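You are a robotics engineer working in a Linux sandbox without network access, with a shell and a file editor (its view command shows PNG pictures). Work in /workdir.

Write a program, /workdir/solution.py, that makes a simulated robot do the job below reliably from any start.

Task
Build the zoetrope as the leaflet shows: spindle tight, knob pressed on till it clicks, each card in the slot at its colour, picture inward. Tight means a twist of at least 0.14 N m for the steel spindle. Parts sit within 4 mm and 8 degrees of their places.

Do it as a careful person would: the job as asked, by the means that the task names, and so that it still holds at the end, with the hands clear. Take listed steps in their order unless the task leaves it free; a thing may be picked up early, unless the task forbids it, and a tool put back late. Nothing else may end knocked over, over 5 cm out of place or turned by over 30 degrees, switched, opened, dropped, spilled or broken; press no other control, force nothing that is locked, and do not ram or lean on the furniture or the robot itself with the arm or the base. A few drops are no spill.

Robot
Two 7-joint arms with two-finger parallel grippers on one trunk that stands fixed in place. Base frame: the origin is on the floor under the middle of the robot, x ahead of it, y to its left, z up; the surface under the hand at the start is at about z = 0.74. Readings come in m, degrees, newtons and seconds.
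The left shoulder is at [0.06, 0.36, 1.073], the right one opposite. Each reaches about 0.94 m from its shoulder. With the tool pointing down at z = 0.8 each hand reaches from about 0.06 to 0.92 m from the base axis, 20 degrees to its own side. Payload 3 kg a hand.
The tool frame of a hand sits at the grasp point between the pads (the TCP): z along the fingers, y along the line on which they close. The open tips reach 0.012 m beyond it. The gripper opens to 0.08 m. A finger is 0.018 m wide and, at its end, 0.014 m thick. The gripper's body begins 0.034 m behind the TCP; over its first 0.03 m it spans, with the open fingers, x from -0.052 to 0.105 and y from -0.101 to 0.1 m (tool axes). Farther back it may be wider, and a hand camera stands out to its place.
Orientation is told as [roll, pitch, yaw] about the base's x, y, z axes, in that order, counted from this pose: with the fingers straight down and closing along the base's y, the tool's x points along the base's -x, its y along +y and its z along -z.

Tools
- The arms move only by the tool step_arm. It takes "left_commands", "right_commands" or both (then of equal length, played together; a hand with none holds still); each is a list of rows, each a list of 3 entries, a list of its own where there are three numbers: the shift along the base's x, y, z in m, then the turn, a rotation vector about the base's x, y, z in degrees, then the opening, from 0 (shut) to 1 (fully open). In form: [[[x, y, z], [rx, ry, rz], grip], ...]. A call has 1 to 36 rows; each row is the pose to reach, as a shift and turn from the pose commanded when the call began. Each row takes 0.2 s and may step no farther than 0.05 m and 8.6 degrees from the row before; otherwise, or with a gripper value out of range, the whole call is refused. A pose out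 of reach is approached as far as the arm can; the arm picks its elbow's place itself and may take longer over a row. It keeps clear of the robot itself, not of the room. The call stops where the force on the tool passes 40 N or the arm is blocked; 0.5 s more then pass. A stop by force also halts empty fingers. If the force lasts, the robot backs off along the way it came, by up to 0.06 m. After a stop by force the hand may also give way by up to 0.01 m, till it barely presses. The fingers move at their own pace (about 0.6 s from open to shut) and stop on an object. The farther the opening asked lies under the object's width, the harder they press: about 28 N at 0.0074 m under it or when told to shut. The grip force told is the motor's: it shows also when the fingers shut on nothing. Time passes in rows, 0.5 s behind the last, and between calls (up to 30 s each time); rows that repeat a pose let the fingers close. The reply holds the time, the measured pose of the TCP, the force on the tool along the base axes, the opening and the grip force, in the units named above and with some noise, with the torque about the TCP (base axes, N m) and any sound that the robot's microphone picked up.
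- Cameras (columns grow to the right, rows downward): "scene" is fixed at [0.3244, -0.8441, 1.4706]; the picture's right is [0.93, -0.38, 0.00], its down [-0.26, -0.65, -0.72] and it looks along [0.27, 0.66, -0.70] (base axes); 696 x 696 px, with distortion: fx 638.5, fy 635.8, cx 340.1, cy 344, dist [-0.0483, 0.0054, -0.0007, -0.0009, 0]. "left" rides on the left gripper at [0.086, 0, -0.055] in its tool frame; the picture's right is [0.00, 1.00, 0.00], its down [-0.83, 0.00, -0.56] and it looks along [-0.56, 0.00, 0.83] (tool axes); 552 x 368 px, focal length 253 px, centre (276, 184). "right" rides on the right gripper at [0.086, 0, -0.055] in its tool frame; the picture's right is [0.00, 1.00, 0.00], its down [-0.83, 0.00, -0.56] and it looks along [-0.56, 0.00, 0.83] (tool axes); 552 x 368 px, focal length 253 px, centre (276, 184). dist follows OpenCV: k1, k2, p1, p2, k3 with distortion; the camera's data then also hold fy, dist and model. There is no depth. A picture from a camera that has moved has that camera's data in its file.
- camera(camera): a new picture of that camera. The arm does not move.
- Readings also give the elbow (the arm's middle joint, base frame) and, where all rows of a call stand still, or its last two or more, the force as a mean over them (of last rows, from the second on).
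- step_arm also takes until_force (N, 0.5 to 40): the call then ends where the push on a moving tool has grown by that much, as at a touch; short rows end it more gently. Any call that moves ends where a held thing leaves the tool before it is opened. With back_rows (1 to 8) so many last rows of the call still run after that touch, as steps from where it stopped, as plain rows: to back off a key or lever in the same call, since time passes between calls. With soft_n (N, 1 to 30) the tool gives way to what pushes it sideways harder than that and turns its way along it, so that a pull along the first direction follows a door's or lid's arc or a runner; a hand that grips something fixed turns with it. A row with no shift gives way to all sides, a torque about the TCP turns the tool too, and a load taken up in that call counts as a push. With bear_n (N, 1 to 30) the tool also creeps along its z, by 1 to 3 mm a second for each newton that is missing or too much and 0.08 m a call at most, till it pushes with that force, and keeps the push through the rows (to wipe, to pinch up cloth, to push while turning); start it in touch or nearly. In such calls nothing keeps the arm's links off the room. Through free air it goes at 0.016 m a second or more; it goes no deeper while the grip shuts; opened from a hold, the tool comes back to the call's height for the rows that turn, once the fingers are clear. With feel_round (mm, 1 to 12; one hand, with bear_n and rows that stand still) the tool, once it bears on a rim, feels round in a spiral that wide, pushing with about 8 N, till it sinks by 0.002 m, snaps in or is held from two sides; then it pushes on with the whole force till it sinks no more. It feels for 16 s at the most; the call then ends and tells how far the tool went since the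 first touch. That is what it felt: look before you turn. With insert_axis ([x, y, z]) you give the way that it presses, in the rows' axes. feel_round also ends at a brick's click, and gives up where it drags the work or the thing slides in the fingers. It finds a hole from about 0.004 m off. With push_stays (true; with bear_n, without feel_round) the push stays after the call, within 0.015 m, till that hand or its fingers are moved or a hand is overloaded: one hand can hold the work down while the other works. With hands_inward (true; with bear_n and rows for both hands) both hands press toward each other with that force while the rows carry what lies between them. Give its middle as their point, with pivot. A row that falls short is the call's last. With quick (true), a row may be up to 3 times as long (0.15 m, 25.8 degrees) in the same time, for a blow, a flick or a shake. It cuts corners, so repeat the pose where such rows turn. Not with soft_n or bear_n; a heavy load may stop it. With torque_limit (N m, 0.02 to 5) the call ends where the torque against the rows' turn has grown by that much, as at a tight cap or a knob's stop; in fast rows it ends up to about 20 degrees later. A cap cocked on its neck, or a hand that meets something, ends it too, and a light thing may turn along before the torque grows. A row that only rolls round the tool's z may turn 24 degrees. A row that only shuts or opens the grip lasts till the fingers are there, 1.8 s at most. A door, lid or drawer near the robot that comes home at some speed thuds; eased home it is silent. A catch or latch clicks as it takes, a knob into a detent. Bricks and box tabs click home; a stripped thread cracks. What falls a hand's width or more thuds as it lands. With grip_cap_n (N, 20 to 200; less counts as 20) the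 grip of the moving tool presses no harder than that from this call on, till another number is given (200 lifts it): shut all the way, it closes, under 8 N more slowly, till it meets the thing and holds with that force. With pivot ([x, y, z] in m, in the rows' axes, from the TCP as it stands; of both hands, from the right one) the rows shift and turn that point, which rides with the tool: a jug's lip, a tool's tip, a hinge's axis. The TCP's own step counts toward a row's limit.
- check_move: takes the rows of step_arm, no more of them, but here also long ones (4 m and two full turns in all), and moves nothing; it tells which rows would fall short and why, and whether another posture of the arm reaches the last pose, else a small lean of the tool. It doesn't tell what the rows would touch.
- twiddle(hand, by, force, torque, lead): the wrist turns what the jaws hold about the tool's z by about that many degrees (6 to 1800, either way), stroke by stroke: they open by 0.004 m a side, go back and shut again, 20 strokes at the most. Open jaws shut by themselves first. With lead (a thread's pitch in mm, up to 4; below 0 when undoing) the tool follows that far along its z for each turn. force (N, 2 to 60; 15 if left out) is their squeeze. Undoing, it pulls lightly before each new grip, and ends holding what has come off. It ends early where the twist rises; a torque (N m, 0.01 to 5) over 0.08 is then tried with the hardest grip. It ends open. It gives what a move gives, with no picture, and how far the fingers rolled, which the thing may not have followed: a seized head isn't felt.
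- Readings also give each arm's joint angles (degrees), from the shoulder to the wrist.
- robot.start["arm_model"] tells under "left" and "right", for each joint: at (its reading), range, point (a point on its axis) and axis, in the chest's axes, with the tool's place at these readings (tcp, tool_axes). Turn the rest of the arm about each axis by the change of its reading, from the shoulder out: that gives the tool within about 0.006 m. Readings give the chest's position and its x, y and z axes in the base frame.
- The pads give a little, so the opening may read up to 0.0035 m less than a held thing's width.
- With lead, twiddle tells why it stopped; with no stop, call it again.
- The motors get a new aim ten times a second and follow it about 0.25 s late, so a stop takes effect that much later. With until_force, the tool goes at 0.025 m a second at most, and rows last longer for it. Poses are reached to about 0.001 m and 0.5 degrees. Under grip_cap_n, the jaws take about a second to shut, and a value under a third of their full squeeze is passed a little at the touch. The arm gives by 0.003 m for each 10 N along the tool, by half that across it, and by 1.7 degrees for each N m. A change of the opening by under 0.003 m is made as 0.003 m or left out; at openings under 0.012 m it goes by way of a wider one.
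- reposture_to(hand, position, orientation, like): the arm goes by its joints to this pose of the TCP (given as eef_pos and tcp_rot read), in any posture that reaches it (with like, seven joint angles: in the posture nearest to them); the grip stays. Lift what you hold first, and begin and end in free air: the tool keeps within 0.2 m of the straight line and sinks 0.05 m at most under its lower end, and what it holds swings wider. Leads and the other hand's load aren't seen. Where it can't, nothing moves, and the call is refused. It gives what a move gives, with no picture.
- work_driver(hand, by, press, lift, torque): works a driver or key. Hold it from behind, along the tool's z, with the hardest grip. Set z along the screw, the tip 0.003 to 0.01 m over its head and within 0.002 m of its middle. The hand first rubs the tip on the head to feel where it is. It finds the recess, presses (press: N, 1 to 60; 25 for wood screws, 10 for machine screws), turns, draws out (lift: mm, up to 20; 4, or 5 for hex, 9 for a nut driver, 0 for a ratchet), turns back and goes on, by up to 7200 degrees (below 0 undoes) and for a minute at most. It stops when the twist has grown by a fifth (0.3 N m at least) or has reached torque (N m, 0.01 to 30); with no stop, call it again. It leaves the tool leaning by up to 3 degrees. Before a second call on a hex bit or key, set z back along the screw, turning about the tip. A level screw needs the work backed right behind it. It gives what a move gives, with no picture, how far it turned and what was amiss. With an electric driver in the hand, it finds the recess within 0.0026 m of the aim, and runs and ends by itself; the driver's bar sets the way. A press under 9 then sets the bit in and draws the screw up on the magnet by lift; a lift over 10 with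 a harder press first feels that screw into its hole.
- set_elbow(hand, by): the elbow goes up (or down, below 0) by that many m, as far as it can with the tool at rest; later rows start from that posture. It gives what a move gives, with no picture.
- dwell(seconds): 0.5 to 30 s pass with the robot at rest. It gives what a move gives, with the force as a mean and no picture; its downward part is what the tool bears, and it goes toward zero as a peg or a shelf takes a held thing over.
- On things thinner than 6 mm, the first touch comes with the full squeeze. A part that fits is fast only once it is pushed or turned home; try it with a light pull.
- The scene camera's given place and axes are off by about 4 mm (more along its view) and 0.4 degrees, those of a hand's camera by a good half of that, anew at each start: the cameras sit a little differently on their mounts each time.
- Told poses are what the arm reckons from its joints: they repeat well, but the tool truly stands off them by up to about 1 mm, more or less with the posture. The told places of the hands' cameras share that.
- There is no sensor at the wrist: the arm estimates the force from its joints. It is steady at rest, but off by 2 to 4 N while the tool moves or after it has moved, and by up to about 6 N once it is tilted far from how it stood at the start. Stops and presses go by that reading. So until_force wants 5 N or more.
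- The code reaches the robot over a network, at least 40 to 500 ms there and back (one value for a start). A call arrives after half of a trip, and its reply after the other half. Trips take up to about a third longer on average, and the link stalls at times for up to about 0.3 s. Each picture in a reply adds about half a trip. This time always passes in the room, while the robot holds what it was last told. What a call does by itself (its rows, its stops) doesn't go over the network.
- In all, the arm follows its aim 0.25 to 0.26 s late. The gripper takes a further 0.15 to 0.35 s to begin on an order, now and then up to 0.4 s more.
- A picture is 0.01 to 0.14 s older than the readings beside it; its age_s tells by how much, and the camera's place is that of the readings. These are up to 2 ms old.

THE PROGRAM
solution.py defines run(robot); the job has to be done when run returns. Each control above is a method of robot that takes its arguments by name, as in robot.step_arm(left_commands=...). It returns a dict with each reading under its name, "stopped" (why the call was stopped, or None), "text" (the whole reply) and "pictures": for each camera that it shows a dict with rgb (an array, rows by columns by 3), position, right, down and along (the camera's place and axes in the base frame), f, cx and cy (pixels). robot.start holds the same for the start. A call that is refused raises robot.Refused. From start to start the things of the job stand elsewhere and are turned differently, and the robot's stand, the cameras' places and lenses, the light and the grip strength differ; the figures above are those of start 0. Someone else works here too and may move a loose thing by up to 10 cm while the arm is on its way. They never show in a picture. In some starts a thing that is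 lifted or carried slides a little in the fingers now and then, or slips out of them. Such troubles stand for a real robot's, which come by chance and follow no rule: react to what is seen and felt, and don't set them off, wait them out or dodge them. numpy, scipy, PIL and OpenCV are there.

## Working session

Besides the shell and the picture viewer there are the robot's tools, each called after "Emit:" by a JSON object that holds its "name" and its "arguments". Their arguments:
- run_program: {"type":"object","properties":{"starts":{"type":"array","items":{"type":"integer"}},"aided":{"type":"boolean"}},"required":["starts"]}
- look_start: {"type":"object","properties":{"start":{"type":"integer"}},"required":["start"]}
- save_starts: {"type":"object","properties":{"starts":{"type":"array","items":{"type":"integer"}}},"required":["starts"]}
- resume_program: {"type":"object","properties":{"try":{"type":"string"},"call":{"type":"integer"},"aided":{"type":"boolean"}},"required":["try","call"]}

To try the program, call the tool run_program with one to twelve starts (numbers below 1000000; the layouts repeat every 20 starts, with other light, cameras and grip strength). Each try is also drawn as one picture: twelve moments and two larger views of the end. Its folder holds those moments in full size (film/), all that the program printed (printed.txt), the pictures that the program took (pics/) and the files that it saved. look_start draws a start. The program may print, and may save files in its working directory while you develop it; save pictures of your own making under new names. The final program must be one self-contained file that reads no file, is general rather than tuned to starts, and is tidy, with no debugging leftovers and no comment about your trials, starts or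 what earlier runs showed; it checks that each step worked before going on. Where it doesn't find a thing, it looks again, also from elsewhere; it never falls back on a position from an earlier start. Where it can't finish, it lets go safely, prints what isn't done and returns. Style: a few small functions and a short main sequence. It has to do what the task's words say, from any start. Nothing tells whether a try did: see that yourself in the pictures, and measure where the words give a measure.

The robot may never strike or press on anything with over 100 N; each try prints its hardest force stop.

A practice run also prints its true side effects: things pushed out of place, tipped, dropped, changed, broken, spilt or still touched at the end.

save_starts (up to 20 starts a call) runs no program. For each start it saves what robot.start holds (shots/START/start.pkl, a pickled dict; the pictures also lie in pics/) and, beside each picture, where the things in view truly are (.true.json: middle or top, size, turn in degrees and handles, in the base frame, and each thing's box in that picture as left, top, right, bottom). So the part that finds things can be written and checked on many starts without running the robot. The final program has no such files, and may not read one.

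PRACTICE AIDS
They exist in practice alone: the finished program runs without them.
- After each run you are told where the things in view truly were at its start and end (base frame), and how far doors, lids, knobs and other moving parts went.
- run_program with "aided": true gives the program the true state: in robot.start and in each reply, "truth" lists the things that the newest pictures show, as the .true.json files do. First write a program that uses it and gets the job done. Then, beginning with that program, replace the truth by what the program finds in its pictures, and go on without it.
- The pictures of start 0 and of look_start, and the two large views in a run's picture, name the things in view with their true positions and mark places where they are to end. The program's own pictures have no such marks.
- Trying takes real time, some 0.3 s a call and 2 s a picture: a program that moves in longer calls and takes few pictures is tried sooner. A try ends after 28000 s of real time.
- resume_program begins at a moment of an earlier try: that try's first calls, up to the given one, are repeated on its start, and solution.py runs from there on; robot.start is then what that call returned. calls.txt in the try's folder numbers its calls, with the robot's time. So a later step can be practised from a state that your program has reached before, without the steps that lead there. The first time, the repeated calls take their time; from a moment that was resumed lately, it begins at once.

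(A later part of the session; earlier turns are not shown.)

View /workdir/runs/022_start4/film.png

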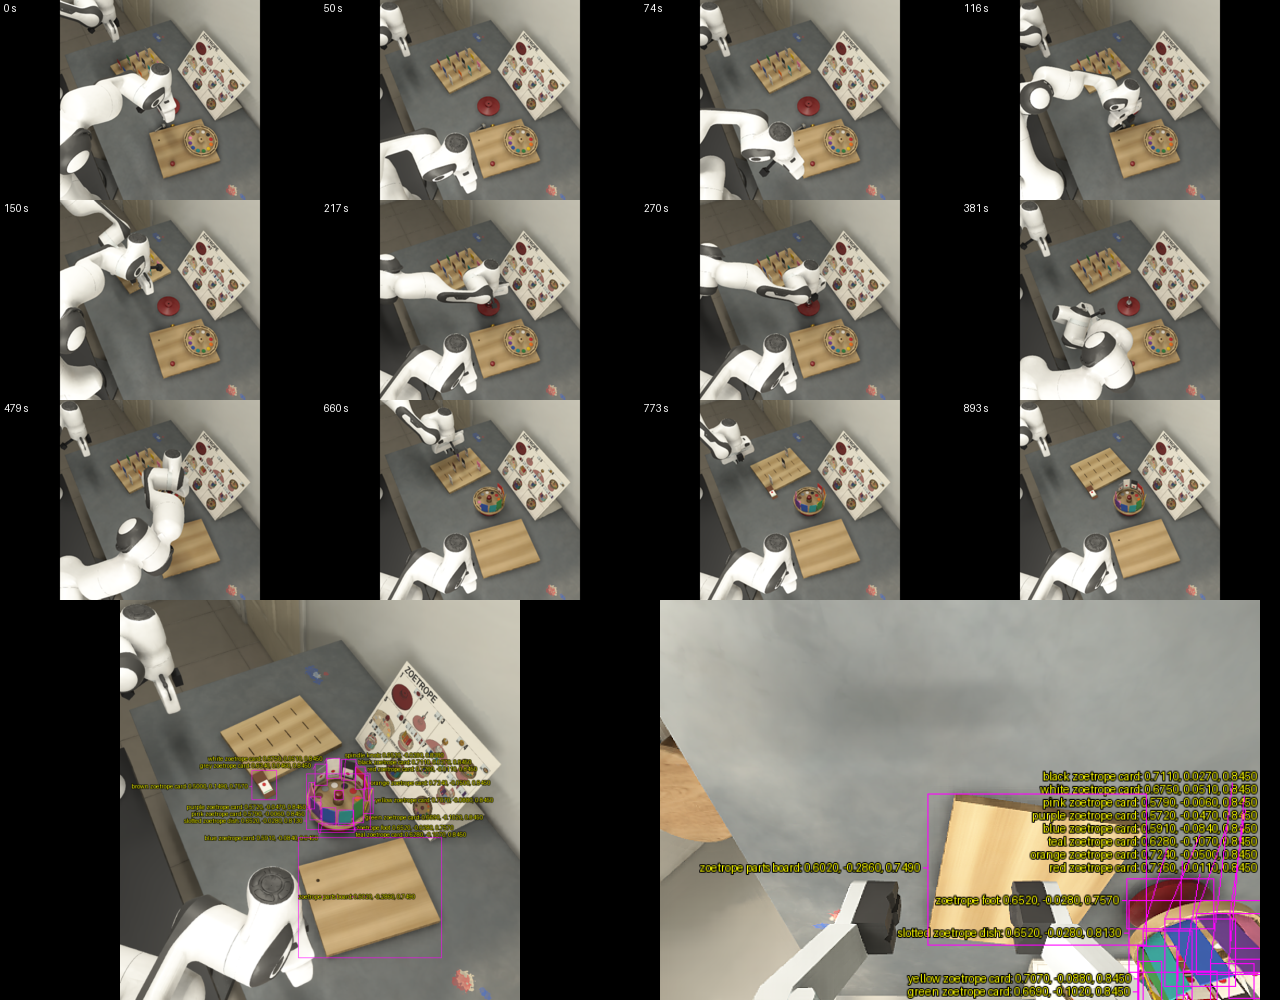

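```bash
cd /workdir; wc -l sol/*.py; cat sol/00_head.py sol/10_arm.py
```

```text
   28 sol/00_head.py
  141 sol/10_arm.py
   58 sol/20_view.py
  177 sol/30_shapes.py
  175 sol/40_find.py
  184 sol/50_bench.py
  213 sol/60_hands.py
  209 sol/70_steps.py
   40 sol/90_main.py
 1225 total
"""Builds the zoetrope: spindle, brass ring, dish, knob, then the twelve cards.

Every part is found and measured with the hands' cameras, by fitting its outline to the pictures.
Lengths are in metres and angles in degrees; a tool's orientation is (yaw, pitch, roll).
"""
from collections import namedtuple

import cv2
import numpy as np
from scipy.optimize import least_squares, linear_sum_assignment
from scipy.spatial.transform import Rotation

UP = np.array([0.0, 0.0, 1.0])
TABLE, BOARD, RACK_TOP = 0.74, 0.758, 0.83  # heights of the table, the boards and the racked cards
SEATS = {"spindle": 0.781, "ring": 0.793, "dish": 0.798, "knob": 0.838, "card": 0.887}  # origins' heights when built
SPINDLE_TIP, THREAD, PITCH, SLOT_RING = 0.84, 0.0085, 0.00125, 0.079
COLOURS = {  # in the leaflet's order, which is the dots' order clockwise; as L, a, b
    "red": (48, 59, 34), "orange": (64, 33, 57), "yellow": (82, -5, 73), "green": (51, -42, 30),
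    "teal": (55, -29, -10), "blue": (40, 18, -53), "purple": (43, 39, -43), "pink": (74, 36, -5),
    "brown": (38, 15, 23), "grey": (61, -1, -3), "white": (89, 0, 0), "black": (23, 0, -2)}
TONES = np.array(list(COLOURS.values()), float)
CAMERA = np.array([0.0856, 0.0, -0.0546])  # in the tool frame
SIGHT = np.array([-0.5619, 0.0, 0.8272])
FINGER = [(0.0005, 0.0105), (0.014, 0.0105), (0.017, -0.008), (0.028, -0.028), (0.028, -0.045), (0.0005, -0.045)]


class Mishap(Exception):
    """A step did not go as it should; it may be tried again."""


def frame(yaw, pitch=0.0, roll=0.0):
    """Tool axes (columns) for the given angles; a pitch over 0 raises the camera's side."""
    turn = Rotation.from_euler("ZYX", [yaw, pitch, roll], degrees=True)
    return turn.as_matrix() @ np.diag([-1.0, 1.0, -1.0])


def heading(vector):
    return np.degrees(np.arctan2(vector[1], vector[0]))


def wrapped(angle, middle=0.0):
    return middle + (angle - middle + 180) % 360 - 180


class Arm:
    """One arm: tracks its commanded pose, its camera's mount and what it holds."""

    def __init__(self, robot, side):
        self.robot, self.side, self.queue = robot, side, []
        self.sign = 1 if side == "right" else -1
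        self.shoulder = np.array([0.06, -0.36 * self.sign, 1.073])
        self.mount, self.shifts = np.zeros(6), []
        self.held, self.looks, self.grip_width, self.clicked = None, None, 0.0, False
        self.read(robot.start)
        self.pos, self.rot, self.gap = self.tcp, self.axes, self.width
        self.ang = np.array(robot.start[side + "_tcp_rot"][::-1], float)

    def read(self, reply):
        get = lambda name: np.array(reply[f"{self.side}_{name}"], float)
        self.reply, self.width = reply, float(get("width"))
        self.tcp, self.axes = get("eef_pos"), frame(*get("tcp_rot")[::-1])
        self.force, self.torque = get("contact_force"), get("ft_torque")
        self.clicked |= any("heard" in line and "snap" in line for line in reply.get("text", "").splitlines())

    def easy_yaw(self, pos):
        """The yaw at which the wrist is in the middle of its range; it turns 160 degrees either way."""
        return heading(pos - self.shoulder) + 45 * self.sign

    def spare(self, pos, ang=(0.0,)):
        """How much farther than to this pose the arm could stretch."""
        along = frame(*ang)[:, 2]
        wrist = pos - 0.207 * along - self.shoulder
        return 0.719 - np.hypot(np.linalg.norm(np.cross(wrist, along)) - 0.088, wrist @ along)

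    def plan(self, pos=None, ang=None, gap=None, step=0.045, turn=8.3, hold=0):
        """Queue a straight leg that speeds up and slows down over two rows."""
        pos0, ang0, gap0 = self.queue[-1] if self.queue else (self.pos, self.ang, self.gap)
        pos = pos0 if pos is None else np.array(pos, float)
        ang = ang0 if ang is None else np.r_[ang, 0.0, 0.0][:3]
        gap = gap0 if gap is None else gap
        length = max(np.linalg.norm(pos - pos0) / step, np.linalg.norm(ang - ang0) / turn)
        for count in range(1, 999):
            share = np.minimum(np.minimum(np.arange(count), np.arange(count)[::-1]) + 1.0, 3.0)
            if length * share.max() <= share.sum():
                break
        for s in np.r_[np.cumsum(share) / share.sum(), np.ones(hold)]:
            self.queue.append((pos0 + s * (pos - pos0), ang0 + s * (ang - ang0), gap))
        return self

    def play(self, **options):
        """Send the queued rows. Tells whether they ended at a touch; any other stop is a mishap."""
        queue, self.queue = self.queue, []
        while queue:
            count = 1
            while count < min(36, len(queue)) and np.linalg.norm(queue[count][1] - self.ang) < 175:
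                count += 1
            part, queue, start = queue[:count], queue[count:], self.pos
            rows = [[list(pos - self.pos),
                     list(Rotation.from_matrix(frame(*ang) @ self.rot.T).as_rotvec(degrees=True)),
                     float(np.clip(gap / 0.08, 0, 1))] for pos, ang, gap in part]
            self.read(self.robot.step_arm(**{self.side + "_commands": rows}, **options))
            self.pos, self.ang, self.gap = part[-1]
            self.rot, stopped = frame(*self.ang), self.reply["stopped"]
            if stopped and "row's line" in stopped:
                way = unit(self.pos - start)
                self.pos = start + way * (way @ (self.tcp - start))
                return True
            if stopped or any(key.startswith(self.side + " hand out of reach") for key in self.reply):
                short = np.linalg.norm(self.pos - self.tcp) > 0.004 or np.linalg.norm(self.rot - self.axes) > 0.07
                miss = lambda ang: (frame(*ang) - self.axes).ravel()
                near = min((ang for _, ang, _ in part), key=lambda ang: np.linalg.norm(miss(ang)))
                self.pos, self.rot, self.ang = self.tcp, self.axes, least_squares(miss, near).x
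                if (stopped or short) and "feel_round" not in options:
                    raise Mishap(f"the {self.side} arm " + (stopped or "does not reach"))
        return False

    def move(self, pos=None, ang=None, gap=None, step=0.045, turn=8.3, hold=0, **options):
        return self.plan(pos, ang, gap, step, turn, hold).play(**options)

    def resync(self):
        """In free air the commanded pose is the measured one, but for the motors' small error."""
        miss, twist = self.tcp - self.pos, Rotation.from_matrix(self.axes @ self.rot.T).as_rotvec()
        self.pos = self.pos + miss * (1.0 if np.linalg.norm(miss) > 0.0013 else 0.3)
        self.rot = Rotation.from_rotvec(twist * (1.0 if np.linalg.norm(twist) > 0.018 else 0.3)).as_matrix() @ self.rot

    def free(self, pos=None, ang=None, gap=None, step=0.045, turn=8.3):
        """A straight move that ends in free air."""
        self.move(pos, ang, gap, step, turn, hold=1)
        self.resync()

    def go(self, pos, ang, gap=None, over=0.92):
        """Travel: up to a safe height, across and down."""
        ang = np.r_[ang, 0.0, 0.0][:3]
        if np.linalg.norm((pos - self.pos)[:2]) > 0.015 or np.linalg.norm(ang - self.ang) > 15:
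            if self.pos[2] < over - 0.005:
                self.plan([*self.pos[:2], over])
            if pos[2] < over - 0.005:
                self.plan([*pos[:2], over], ang, gap)
        self.free(pos, ang, gap)

    def touch(self, pos, force=6.0):
        """Move slowly and straight till the tool meets something; tells whether it did."""
        return self.move(pos, step=0.005, until_force=force)

    def jaws(self, gap, **options):
        self.move(gap=gap, **options)

    def park(self):
        self.go(np.array([0.33, -0.38 * self.sign, 0.98]), [0], over=0.98)

    def look(self):
        return View(self, self.robot.camera(camera=self.side)["pictures"][self.side])

    def look_at(self, point, yaw, pitch, distance):
        """Aim the camera at a point, more aslant if the arm does not reach otherwise."""
        place = lambda: point - frame(yaw, pitch) @ (CAMERA + distance * SIGHT)
        while pitch > -20 and self.spare(place(), (yaw, pitch)) < 0.015:
            pitch -= 5
        self.go(place(), (yaw, pitch), over=0.86)
        return self.look()

    def in_tool(self, part):
        """A part's pose in the tool frame, centred between the pads."""
        return Part(part.shape, (part.pos - self.tcp) @ self.axes * [1, 0, 1], self.axes.T @ part.rot, part.score)

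    def carried(self, part=None):
        """The held part, or another pose in the tool frame, in the base frame."""
        part = part or self.held
        return Part(part.shape, self.tcp + self.axes @ part.pos, self.axes @ part.rot)
```

```bash
cd /workdir; cat sol/20_view.py sol/30_shapes.py sol/40_find.py
```

```text
class View:
    """A picture of a hand's camera, with its pose and without the hand's own fingers."""

    def __init__(self, arm, picture):
        self.arm, self.focal = arm, picture["f"]
        self.middle = np.array([picture["cx"], picture["cy"]]) - 0.5
        arm.shifts.append(picture["position"] - arm.tcp - arm.axes @ CAMERA)
        self.told = np.array(picture["position"], float)
        self.axes = Rotation.from_matrix(np.array([picture[key] for key in ("right", "down", "along")]).T).as_matrix()
        self.lab = cv2.cvtColor(np.float32(picture["rgb"]) / 255, cv2.COLOR_RGB2Lab)
        self.clear, self.fields, self.mount = np.ones(self.lab.shape[:2], np.float32), {}, None
        for side in (-1, 1):
            corners = [[x, side * (arm.width / 2 + y), z] for x in (-0.009, 0.009) for y, z in FINGER]
            pixels = self.project(arm.tcp + np.array(corners) @ arm.axes.T)
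            cv2.fillConvexPoly(self.clear, cv2.convexHull(np.int32(pixels.round())), 0)
        self.clear = cv2.erode(self.clear, np.ones((5, 5)), borderValue=0)

    @property
    def eye(self):
        """The camera's place, with its mount's error and its offset from the tool's readings taken out."""
        if self.mount is not self.arm.mount:
            self.mount = self.arm.mount
            self.place = self.told - np.mean(self.arm.shifts[:12], axis=0) + self.axes @ self.mount[:3]
            self.rot = self.axes @ Rotation.from_rotvec(self.mount[3:]).as_matrix()
        return self.place

    def project(self, points):
        local = (points - self.eye) @ self.rot
        return self.focal * local[..., :2] / np.maximum(local[..., 2:], 0.001) + self.middle

    def normals(self, points, tangents):
        """Unit normals, in the picture, of the curves through the points."""
        along = self.project(points + 0.0001 * tangents) - self.project(points)
        return unit(along[..., ::-1] * [1, -1])

    def grain(self, blur):
        """The direction of the edge at each pixel, as a double angle, as long as it is distinct."""
        if blur not in self.fields:
            smooth = cv2.GaussianBlur(self.lab, (0, 0), blur)
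            dy, dx = np.gradient(smooth, axis=(0, 1))
            xx, yy, xy = (dx * dx).sum(2), (dy * dy).sum(2), (dx * dy).sum(2)
            weight = self.clear / (xx + yy + 3 * np.median(xx + yy) + 0.5 / blur ** 2)
            self.fields[blur] = np.dstack([(xx - yy) * weight, 2 * xy * weight])
        return self.fields[blur]


def unit(vectors):
    return vectors / np.maximum(np.linalg.norm(vectors, axis=-1, keepdims=True), 1e-12)


def sample(image, pixels):
    """Values of an image at an array of pixel places; zero outside it."""
    flat = np.float32(pixels).reshape(-1, 2)
    rows = np.resize(flat, (len(flat) // 1024 + 1, 1024, 2))
    values = cv2.remap(image, rows, None, cv2.INTER_LINEAR).reshape(rows.shape[0] * 1024, -1)
    return values[:len(flat)].reshape(pixels.shape[:-1] + image.shape[2:])


def circle(radius, height, middle=(0.0, 0.0)):
    """Points and tangents of a level circle."""
    angle = np.linspace(0, 2 * np.pi, int(np.clip(radius * 3000, 8, 96)), endpoint=False)
    cos, sin = np.cos(angle), np.sin(angle)
    return np.c_[middle[0] + radius * cos, middle[1] + radius * sin, height + 0 * cos, -sin, cos, 0 * cos]


def line(start, end):
    """Points and tangents of a straight edge."""
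    start, end = np.array(start, float), np.array(end, float)
    count = int(np.linalg.norm(end - start) / 0.002) + 1
    share = (np.arange(count)[:, None] + 0.5) / count
    return np.c_[start + share * (end - start), np.tile(unit(end - start), (count, 1))]


def slot_side(index):
    """From the dish's middle toward the dot and slot of a colour, in the dish's frame."""
    angle = np.radians(-30.0 * index)
    return np.array([np.cos(angle), np.sin(angle), 0.0])


class Turned:
    """A turned part: its profile as (radius, height) in mm from the bottom up, and further rims."""

    def __init__(self, name, width, profile, rims=()):
        self.name, self.width = name, width
        self.profile, self.rims = np.array(profile) / 1000, np.array(rims) / 1000
        self.radius = self.profile[:, 0].max()

    def outline(self, eye):
        """The edges that show from the eye, in the part's own frame."""
        radius, height = self.profile.T
        faces = unit(np.diff(self.profile, axis=0)[:, ::-1] * [1, -1])
        reach, side = np.hypot(*eye[:2]), np.arctan2(eye[1], eye[0])
        edges = [circle(*rim) for rim in self.rims]
        for k in range(1, len(radius) - 1):
            rim = circle(radius[k], height[k])
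            sight = np.c_[rim[:, :2] @ eye[:2] / radius[k] - radius[k], eye[2] - rim[:, 2]]
            sharp = faces[k - 1] @ faces[k] < 0.6
            edges.append(rim[sharp | ((sight @ faces[k - 1] > 0) != (sight @ faces[k] > 0))])
        for k in np.flatnonzero(faces[:, 0] > 0.01):
            cos = (radius[k] - faces[k, 1] / faces[k, 0] * (eye[2] - height[k])) / (reach + 1e-9)
            for angle in side + np.arccos(cos) * np.array([-1, 1]) if abs(cos) < 1 else ():
                edges.append(line(*[[r * np.cos(angle), r * np.sin(angle), z] for r, z in self.profile[k:k + 2]]))
        edges = np.vstack(edges)
        ray = edges[:, None, :3] + unit(eye - edges[:, :3])[:, None] * np.geomspace(0.001, 0.13, 40)[:, None]
        wall = np.interp(ray[..., 2], height + 1e-7 * np.arange(len(height)), radius)
        return edges[(np.hypot(ray[..., 0], ray[..., 1]) > wall - 0.0003).all(1)]

    def hull(self):
        """Points all over the part."""
        sides = np.vstack([line([*a, 0], [*b, 0]) for a, b in zip(self.profile, self.profile[1:])])
        return np.vstack([circle(r, z)[::2, :3] for r, z in sides[::2, :2]])


class Dish:
    """The dish, told by its twelve dots and the top of its hub; its origin is under its middle."""
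    name, width, radius = "dish", 0.03, 0.088

    def outline(self, eye):
        return np.vstack([circle(0.01, 0.0055, 0.056 * slot_side(k)) for k in range(12)] + [circle(0.015, 0.0295)])

    def hull(self):
        return np.vstack([circle(r, z)[:, :3] for r, z in [(0.088, 0.018), (0.076, 0.018), (0.015, 0.03)]])


class Card:
    """A card: its origin is in its top edge, y runs along that edge and the picture faces -x."""
    name, width, radius = "card", 0.002, 0.018

    def outline(self, eye):
        face = 0.001 * np.sign(eye[0])
        edges = [line([x, -0.018, 0], [x, 0.018, 0]) for x in (-face, face)]
        for y in (-0.018, 0.018):
            shown = (-face, face) if eye[1] / y > 1 else (face,)
            edges += [line([x, y, -0.07], [x, y, 0]) for x in shown] + [line([-face, y, 0], [face, y, 0])]
        return np.vstack(edges)

    def hull(self):
        return self.outline(np.array([-1.0, 0.0, 0.0]))[::2, :3]


FOOT = Turned("foot", 0.04, [(0, 4.5), (65, 4.5), (65, 12), (20, 24.4), (20, 34), (0, 34)], [(4.1, 34)])
SPINDLE = Turned("spindle", 0.008, [(0, -16.5), (3.9, -16.5), (3.9, -6.3), (14.1, -6.3), (14.1, 6.3), (3.9, 6.3),
                                    (3.9, 58.4), (0, 58.4)])
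RING = Turned("ring", 0.024, [(0, -5), (11, -5), (12, -4), (12, 4), (11, 5), (0, 5)],
              [(4.5, -5), (4.5, 5), (11, -5), (11, 5)])
KNOB = Turned("knob", 0.024, [(0, -9), (9.4, -9), (11.8, -5.7), (11.8, 2.7), (9.6, 7.6), (0, 7.6)],
              [(4.2, -9), (9.4, -9)])
DISH, CARD = Dish(), Card()


class Part:
    """A shape at a pose, with how well the pictures bear it out (0 to 1)."""

    def __init__(self, shape, pos, rot=np.eye(3), score=0.0):
        self.shape, self.pos, self.rot, self.score = shape, np.array(pos, float), rot, score
        self.axis = rot[:, 2]

    def at(self, local):
        return self.pos + np.asarray(local) @ self.rot.T

    def outline(self, view):
        edges = self.shape.outline((view.eye - self.pos) @ self.rot)
        return self.at(edges[:, :3]), edges[:, 3:] @ self.rot.T


def grid(span, step):
    steps = np.arange(-round(span / step), round(span / step) + 1) * step
    return np.stack(np.meshgrid(steps, steps, [0.0], indexing="ij"), -1).reshape(-1, 3)


def scan(part, views, shifts, blur=1.5):
    """The part at that one of the shifts where the pictures' edges agree best with its outline."""
    total, seen, count = np.zeros(len(shifts)), 1e-6, 0
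    for view in views:
        points, tangents = part.outline(view)
        nx, ny = view.normals(points, tangents).T
        lengths = np.linalg.norm(np.cross(tangents, unit(points - view.eye)), axis=1)
        pixels = view.project(points + shifts[:, None])
        total += (sample(view.grain(blur), pixels) * np.c_[nx * nx - ny * ny, 2 * nx * ny]).sum(2) @ lengths
        seen += sample(view.clear, pixels) @ lengths
        count = max(count, lengths.sum())
    scores = total / (seen + 0.25 * count)
    return Part(part.shape, part.pos + shifts[scores.argmax()], part.rot, scores.max())


def nearest_edges(view, points, tangents, reach):
    """For outline points: the picture's best edge across each, its normal and its weight."""
    pixels, normals = view.project(points), view.normals(points, tangents)
    steps = np.arange(-reach - 1.5, reach + 1.6, 0.5)
    across = pixels[:, None] + steps[:, None] * normals[:, None]
    tones = sum(sample(view.lab, across + side * normals[:, None, ::-1] * [1, -1]) for side in (-1, 0, 1)) / 3
    slope = np.linalg.norm(tones[:, 4:] - tones[:, :-4], axis=2)
    tops = (slope[:, 1:-1] >= slope[:, :-2]) & (slope[:, 1:-1] > slope[:, 2:])
    merit = tops * np.sqrt(slope[:, 1:-1]) * np.exp(-(steps[3:-3] / reach) ** 2)
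    pick = merit.argmax(1) + 1
    low, top, high = (slope[np.arange(len(pick)), pick + k] for k in (-1, 0, 1))
    offset = steps[pick + 2] + np.clip(0.25 * (high - low) / np.maximum(2 * top - low - high, 1e-6), -1, 1)
    weight = (merit.max(1) > 0) * np.minimum(top / 12, 1) * (sample(view.clear, pixels) > 0.99)
    return pixels + offset[:, None] * normals, normals, weight


def fit(part, views, spread, axes=np.eye(3), calibrate=None, reaches=(6, 4, 3, 2, 2)):
    """Bring the part's outline onto the edges in the pictures.

    spread tells how far it may shift and turn along the axes; with calibrate, that arm's camera
    mount is fitted too.
    """
    spread = np.r_[spread[:3], np.radians(spread[3:]), [0.003] * 3, [0.008] * 3]
    free = np.flatnonzero(spread[:12 if calibrate else 6])

    def posed(values):
        change = np.zeros(12)
        change[free] = values * spread[free]
        if calibrate:
            calibrate.mount = change[6:]
        turn = Rotation.from_rotvec(axes @ change[3:6]).as_matrix()
        return Part(part.shape, part.pos + axes @ change[:3], turn @ part.rot)

    def misses(values):
        moved = posed(values)
        rows = [((view.project(moved.at(local)) - pixels) * normals).sum(1) * weight
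                for view, local, pixels, normals, weight in matches]
        rows = np.concatenate(rows) / (0.25 * reach)
        return np.r_[np.sign(rows) * np.sqrt(np.log1p(rows ** 2)), values]

    values = np.zeros(len(free))
    for reach in reaches:
        now, matches = posed(values), []
        for view in views:
            points, tangents = now.outline(view)
            matches.append((view, (points - now.pos) @ now.rot, *nearest_edges(view, points, tangents, reach)))
        values = least_squares(misses, values, method="lm", xtol=1e-4, ftol=1e-4).x
    return scan(posed(values), views, grid(0, 1), blur=1.0)


def turned(yaw, tilt=0.0):
    """A part's axes: its own axis tilted from the vertical toward the heading yaw."""
    return Rotation.from_euler("ZY", [yaw, tilt], degrees=True).as_matrix()


def area(xs, ys, height, step):
    return np.stack(np.meshgrid(np.arange(*xs, step), np.arange(*ys, step), [height]), -1).reshape(-1, 3)


def apart(a, b):
    """Distance on the level."""
    return np.linalg.norm((a - b)[..., :2], axis=-1)


def blurred(image, sigma):
    return cv2.GaussianBlur(np.float32(image), (0, 0), sigma)


def redness(view, sigma=2):
    return blurred(view.lab[..., 1] / (view.lab[..., 0] + 20), sigma)


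def yellowness(view, sigma=2):
    return blurred((view.lab[..., 2] - 0.5 * abs(view.lab[..., 1])) / (view.lab[..., 0] + 20), sigma)


def glitter(view):
    """High where edges of all directions meet on something small and colourless."""
    grain = view.grain(1.0)
    mixed = blurred(np.linalg.norm(grain, axis=2), 5) - np.linalg.norm(blurred(grain, 5), axis=2)
    mixed *= blurred(np.hypot(view.lab[..., 1], view.lab[..., 2]) < 16, 4)
    return mixed - blurred(mixed, 25)


def from_above(views, measure, points, rank=0.5):
    """A measure of the pictures at points in space, at that rank among the views that see each."""
    values = []
    for view in views:
        pixels = view.project(points)
        values.append(np.where(sample(view.clear, pixels) > 0.99, sample(measure(view), pixels), np.inf))
    values = np.sort(values, axis=0)
    chosen = np.int32(np.maximum(np.isfinite(values).sum(0) - 1, 0) * rank)
    return np.nan_to_num(np.take_along_axis(values, chosen[None], 0)[0], posinf=0.0)


def facing(views, point, count=3):
    """The nearest views that show a point; the nearest of all, if none does."""
    views = sorted(views, key=lambda view: np.linalg.norm(view.eye - point))
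    seeing = [view for view in views if sample(view.clear, view.project(point + grid(0.01, 0.01))).mean() > 0.6]
    return seeing[:count] or views[:1]


def ranked(parts):
    return sorted(parts, key=lambda part: -part.score)


def standing(part):
    return abs(part.axis[2]) > 0.9


def refit(part, views):
    """Fit a part at rest, keeping what its rest settles."""
    if not standing(part):
        return fit(part, views, [0.004, 0.004, 0.0007, 8, 8, 8])
    if part.shape is CARD:
        return fit(part, views, [0.003, 0.003, 0, 0, 1.5, 2], part.rot)
    return fit(part, views, [0.004, 0.004, 0, 0, 0, 4 * (part.shape is DISH)])


def follow(part, views, span=0.006):
    """The part as the pictures show it now, if it is within a span of where it was."""
    return refit(scan(part, views, grid(span, 0.001)), views)


def rests(shape):
    """The ways a small part can come to rest: the height of its origin and its axes."""
    if shape is SPINDLE:
        lying = [(TABLE + 0.015, 101), (TABLE + 0.015, 78), (BOARD + 0.015, 101)]
        return [(BOARD + 0.007, turned(0))] + [(z, turned(yaw, tilt)) for z, tilt in lying for yaw in range(0, 360, 12)]
    flat = [(0.005, turned(0))] if shape is RING else [(0.009, turned(0)), (0.009, turned(0, 180))]
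    on_edge = [(0.012, turned(yaw, 90)) for yaw in range(0, 180, 15)]
    return [(level + z, rot) for level in (TABLE, BOARD) for z, rot in flat + on_edge]


def spot_small(shape, views, points, others, count=6):
    """Finds of the spindle, ring or knob among the points and off the other parts, the best first."""
    values = from_above(views, {SPINDLE: glitter, RING: yellowness, KNOB: redness}[shape], points)
    for other in others:
        values[apart(points, other.pos) < other.shape.radius + 0.003 + abs(other.pos[2] - BOARD) / 2] = 0
    finds, highest = [], values.max()
    while len(finds) < count and values.max() > 0.4 * highest:
        spot, value = points[values.argmax()], values.max()
        values[apart(points, spot) < 0.02] = 0
        near = facing(views, spot)
        trials = ranked(scan(Part(shape, [*spot[:2], z], rot), near, grid(0.012, 0.002), 2.0) for z, rot in rests(shape))
        finds.append(ranked(refit(trial, near) for trial in trials[:4])[0])
        if shape is not SPINDLE:
            finds[-1].score *= min(1.0, value / 0.5) ** 2
    return ranked(finds)


def spot_foot(views, points):
    red = from_above(views, lambda view: redness(view, 12), points)
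    foot = Part(FOOT, [*points[red.argmax()][:2], TABLE])
    views = facing(views, foot.pos)
    return follow(scan(foot, views, grid(0.051, 0.003), 2.5), views, 0.003)


def spot_dish(views, points, level):
    """The dish on a level: the place and turn at which its ring of dots shows their colours."""
    ring = np.array([0.056 * slot_side(k / 6) for k in range(72)])
    places = np.c_[points[:, :2], np.full(len(points), level + 0.0055)][:, None] + ring
    tones, weights = 0.0, 1e-6
    for view in views:
        pixels = view.project(places)
        clear = sample(view.clear, pixels)[..., None]
        tones, weights = tones + clear * sample(view.lab, pixels), weights + clear
    tones = (tones / weights)[:, (np.arange(72)[:, None] + 6 * np.arange(12)) % 72]
    tones -= tones.mean(2, keepdims=True)
    match = np.einsum("pykc,kc->py", tones, TONES - TONES.mean(0)) / (np.sqrt((tones ** 2).sum((2, 3))) + 50)
    place, turn = np.unravel_index(match.argmax(), match.shape)
    dish = Part(DISH, [*points[place][:2], level], turned(-5.0 * turn))
    return follow(dish, facing(views, dish.pos))


def spot_wood(views, points):
    """The points that lie on the wooden boards."""
    values = from_above(views, lambda view: yellowness(view, 0.7), points, rank=0.0)
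    return points[values > np.percentile(values, [30, 95]).mean()]


def spot_cards(views, tiles):
    """The cards that stand among the tiles, the best first."""
    wood = lambda view: cv2.dilate(yellowness(view), np.ones((25, 25)))
    trials, cards = [], []
    for tile in tiles[from_above(views, wood, tiles - (RACK_TOP - BOARD) * UP) > 0.15]:
        near = facing(views, tile)
        trials.append(ranked(scan(Part(CARD, tile, turned(yaw)), near, grid(0.021, 0.003))
                             for yaw in range(-60, 61, 10))[0])
    for card in ranked(follow(trial, facing(views, trial.pos), 0.002) for trial in ranked(trials)[:30]):
        if card.score > 0.48 and all(apart(card.pos, other.pos) > 0.04 for other in cards):
            cards.append(card)
    return cards


def card_patch(card, view, top, bottom):
    """The tones of a card's face between two depths under its top edge."""
    across, down = np.meshgrid(np.linspace(-0.012, 0.012, 12), np.linspace(-top, -bottom, 8))
    return sample(view.lab, view.project(card.at(np.c_[0 * down.ravel(), across.ravel(), down.ravel()])))


def card_tone(card, views):
    """A card's colour, freed of the light on it by the white of its picture."""
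    tones = []
    for view in facing(views, card.pos - 0.03 * UP):
        colour = np.median(card_patch(card, view, 0.01, 0.03), axis=0)
        white = np.percentile(card_patch(card, view, 0.044, 0.06)[:, 0], 75)
        tones.append((colour + [16, 0, 0]) * np.clip(102 / (white + 16), 0.8, 1.5) - [16, 0, 0])
    return np.median(tones, axis=0)


def shows_picture(card, view):
    """Whether the face that is turned to the camera bears the picture; the back is plain."""
    return np.ptp(card_patch(card, view, 0.042, 0.068)[:, 1]) > 20


def name_cards(cards, views, colours):
    """Give each of the colours the card that suits it."""
    if not cards:
        return {}
    tones = np.array([card_tone(card, views) for card in cards])
    cost = np.linalg.norm(tones[:, None] - np.array([COLOURS[colour] for colour in colours]), axis=2)
    return {colours[j]: cards[i] for i, j in zip(*linear_sum_assignment(cost ** 2)) if cost[i, j] < 40}
```

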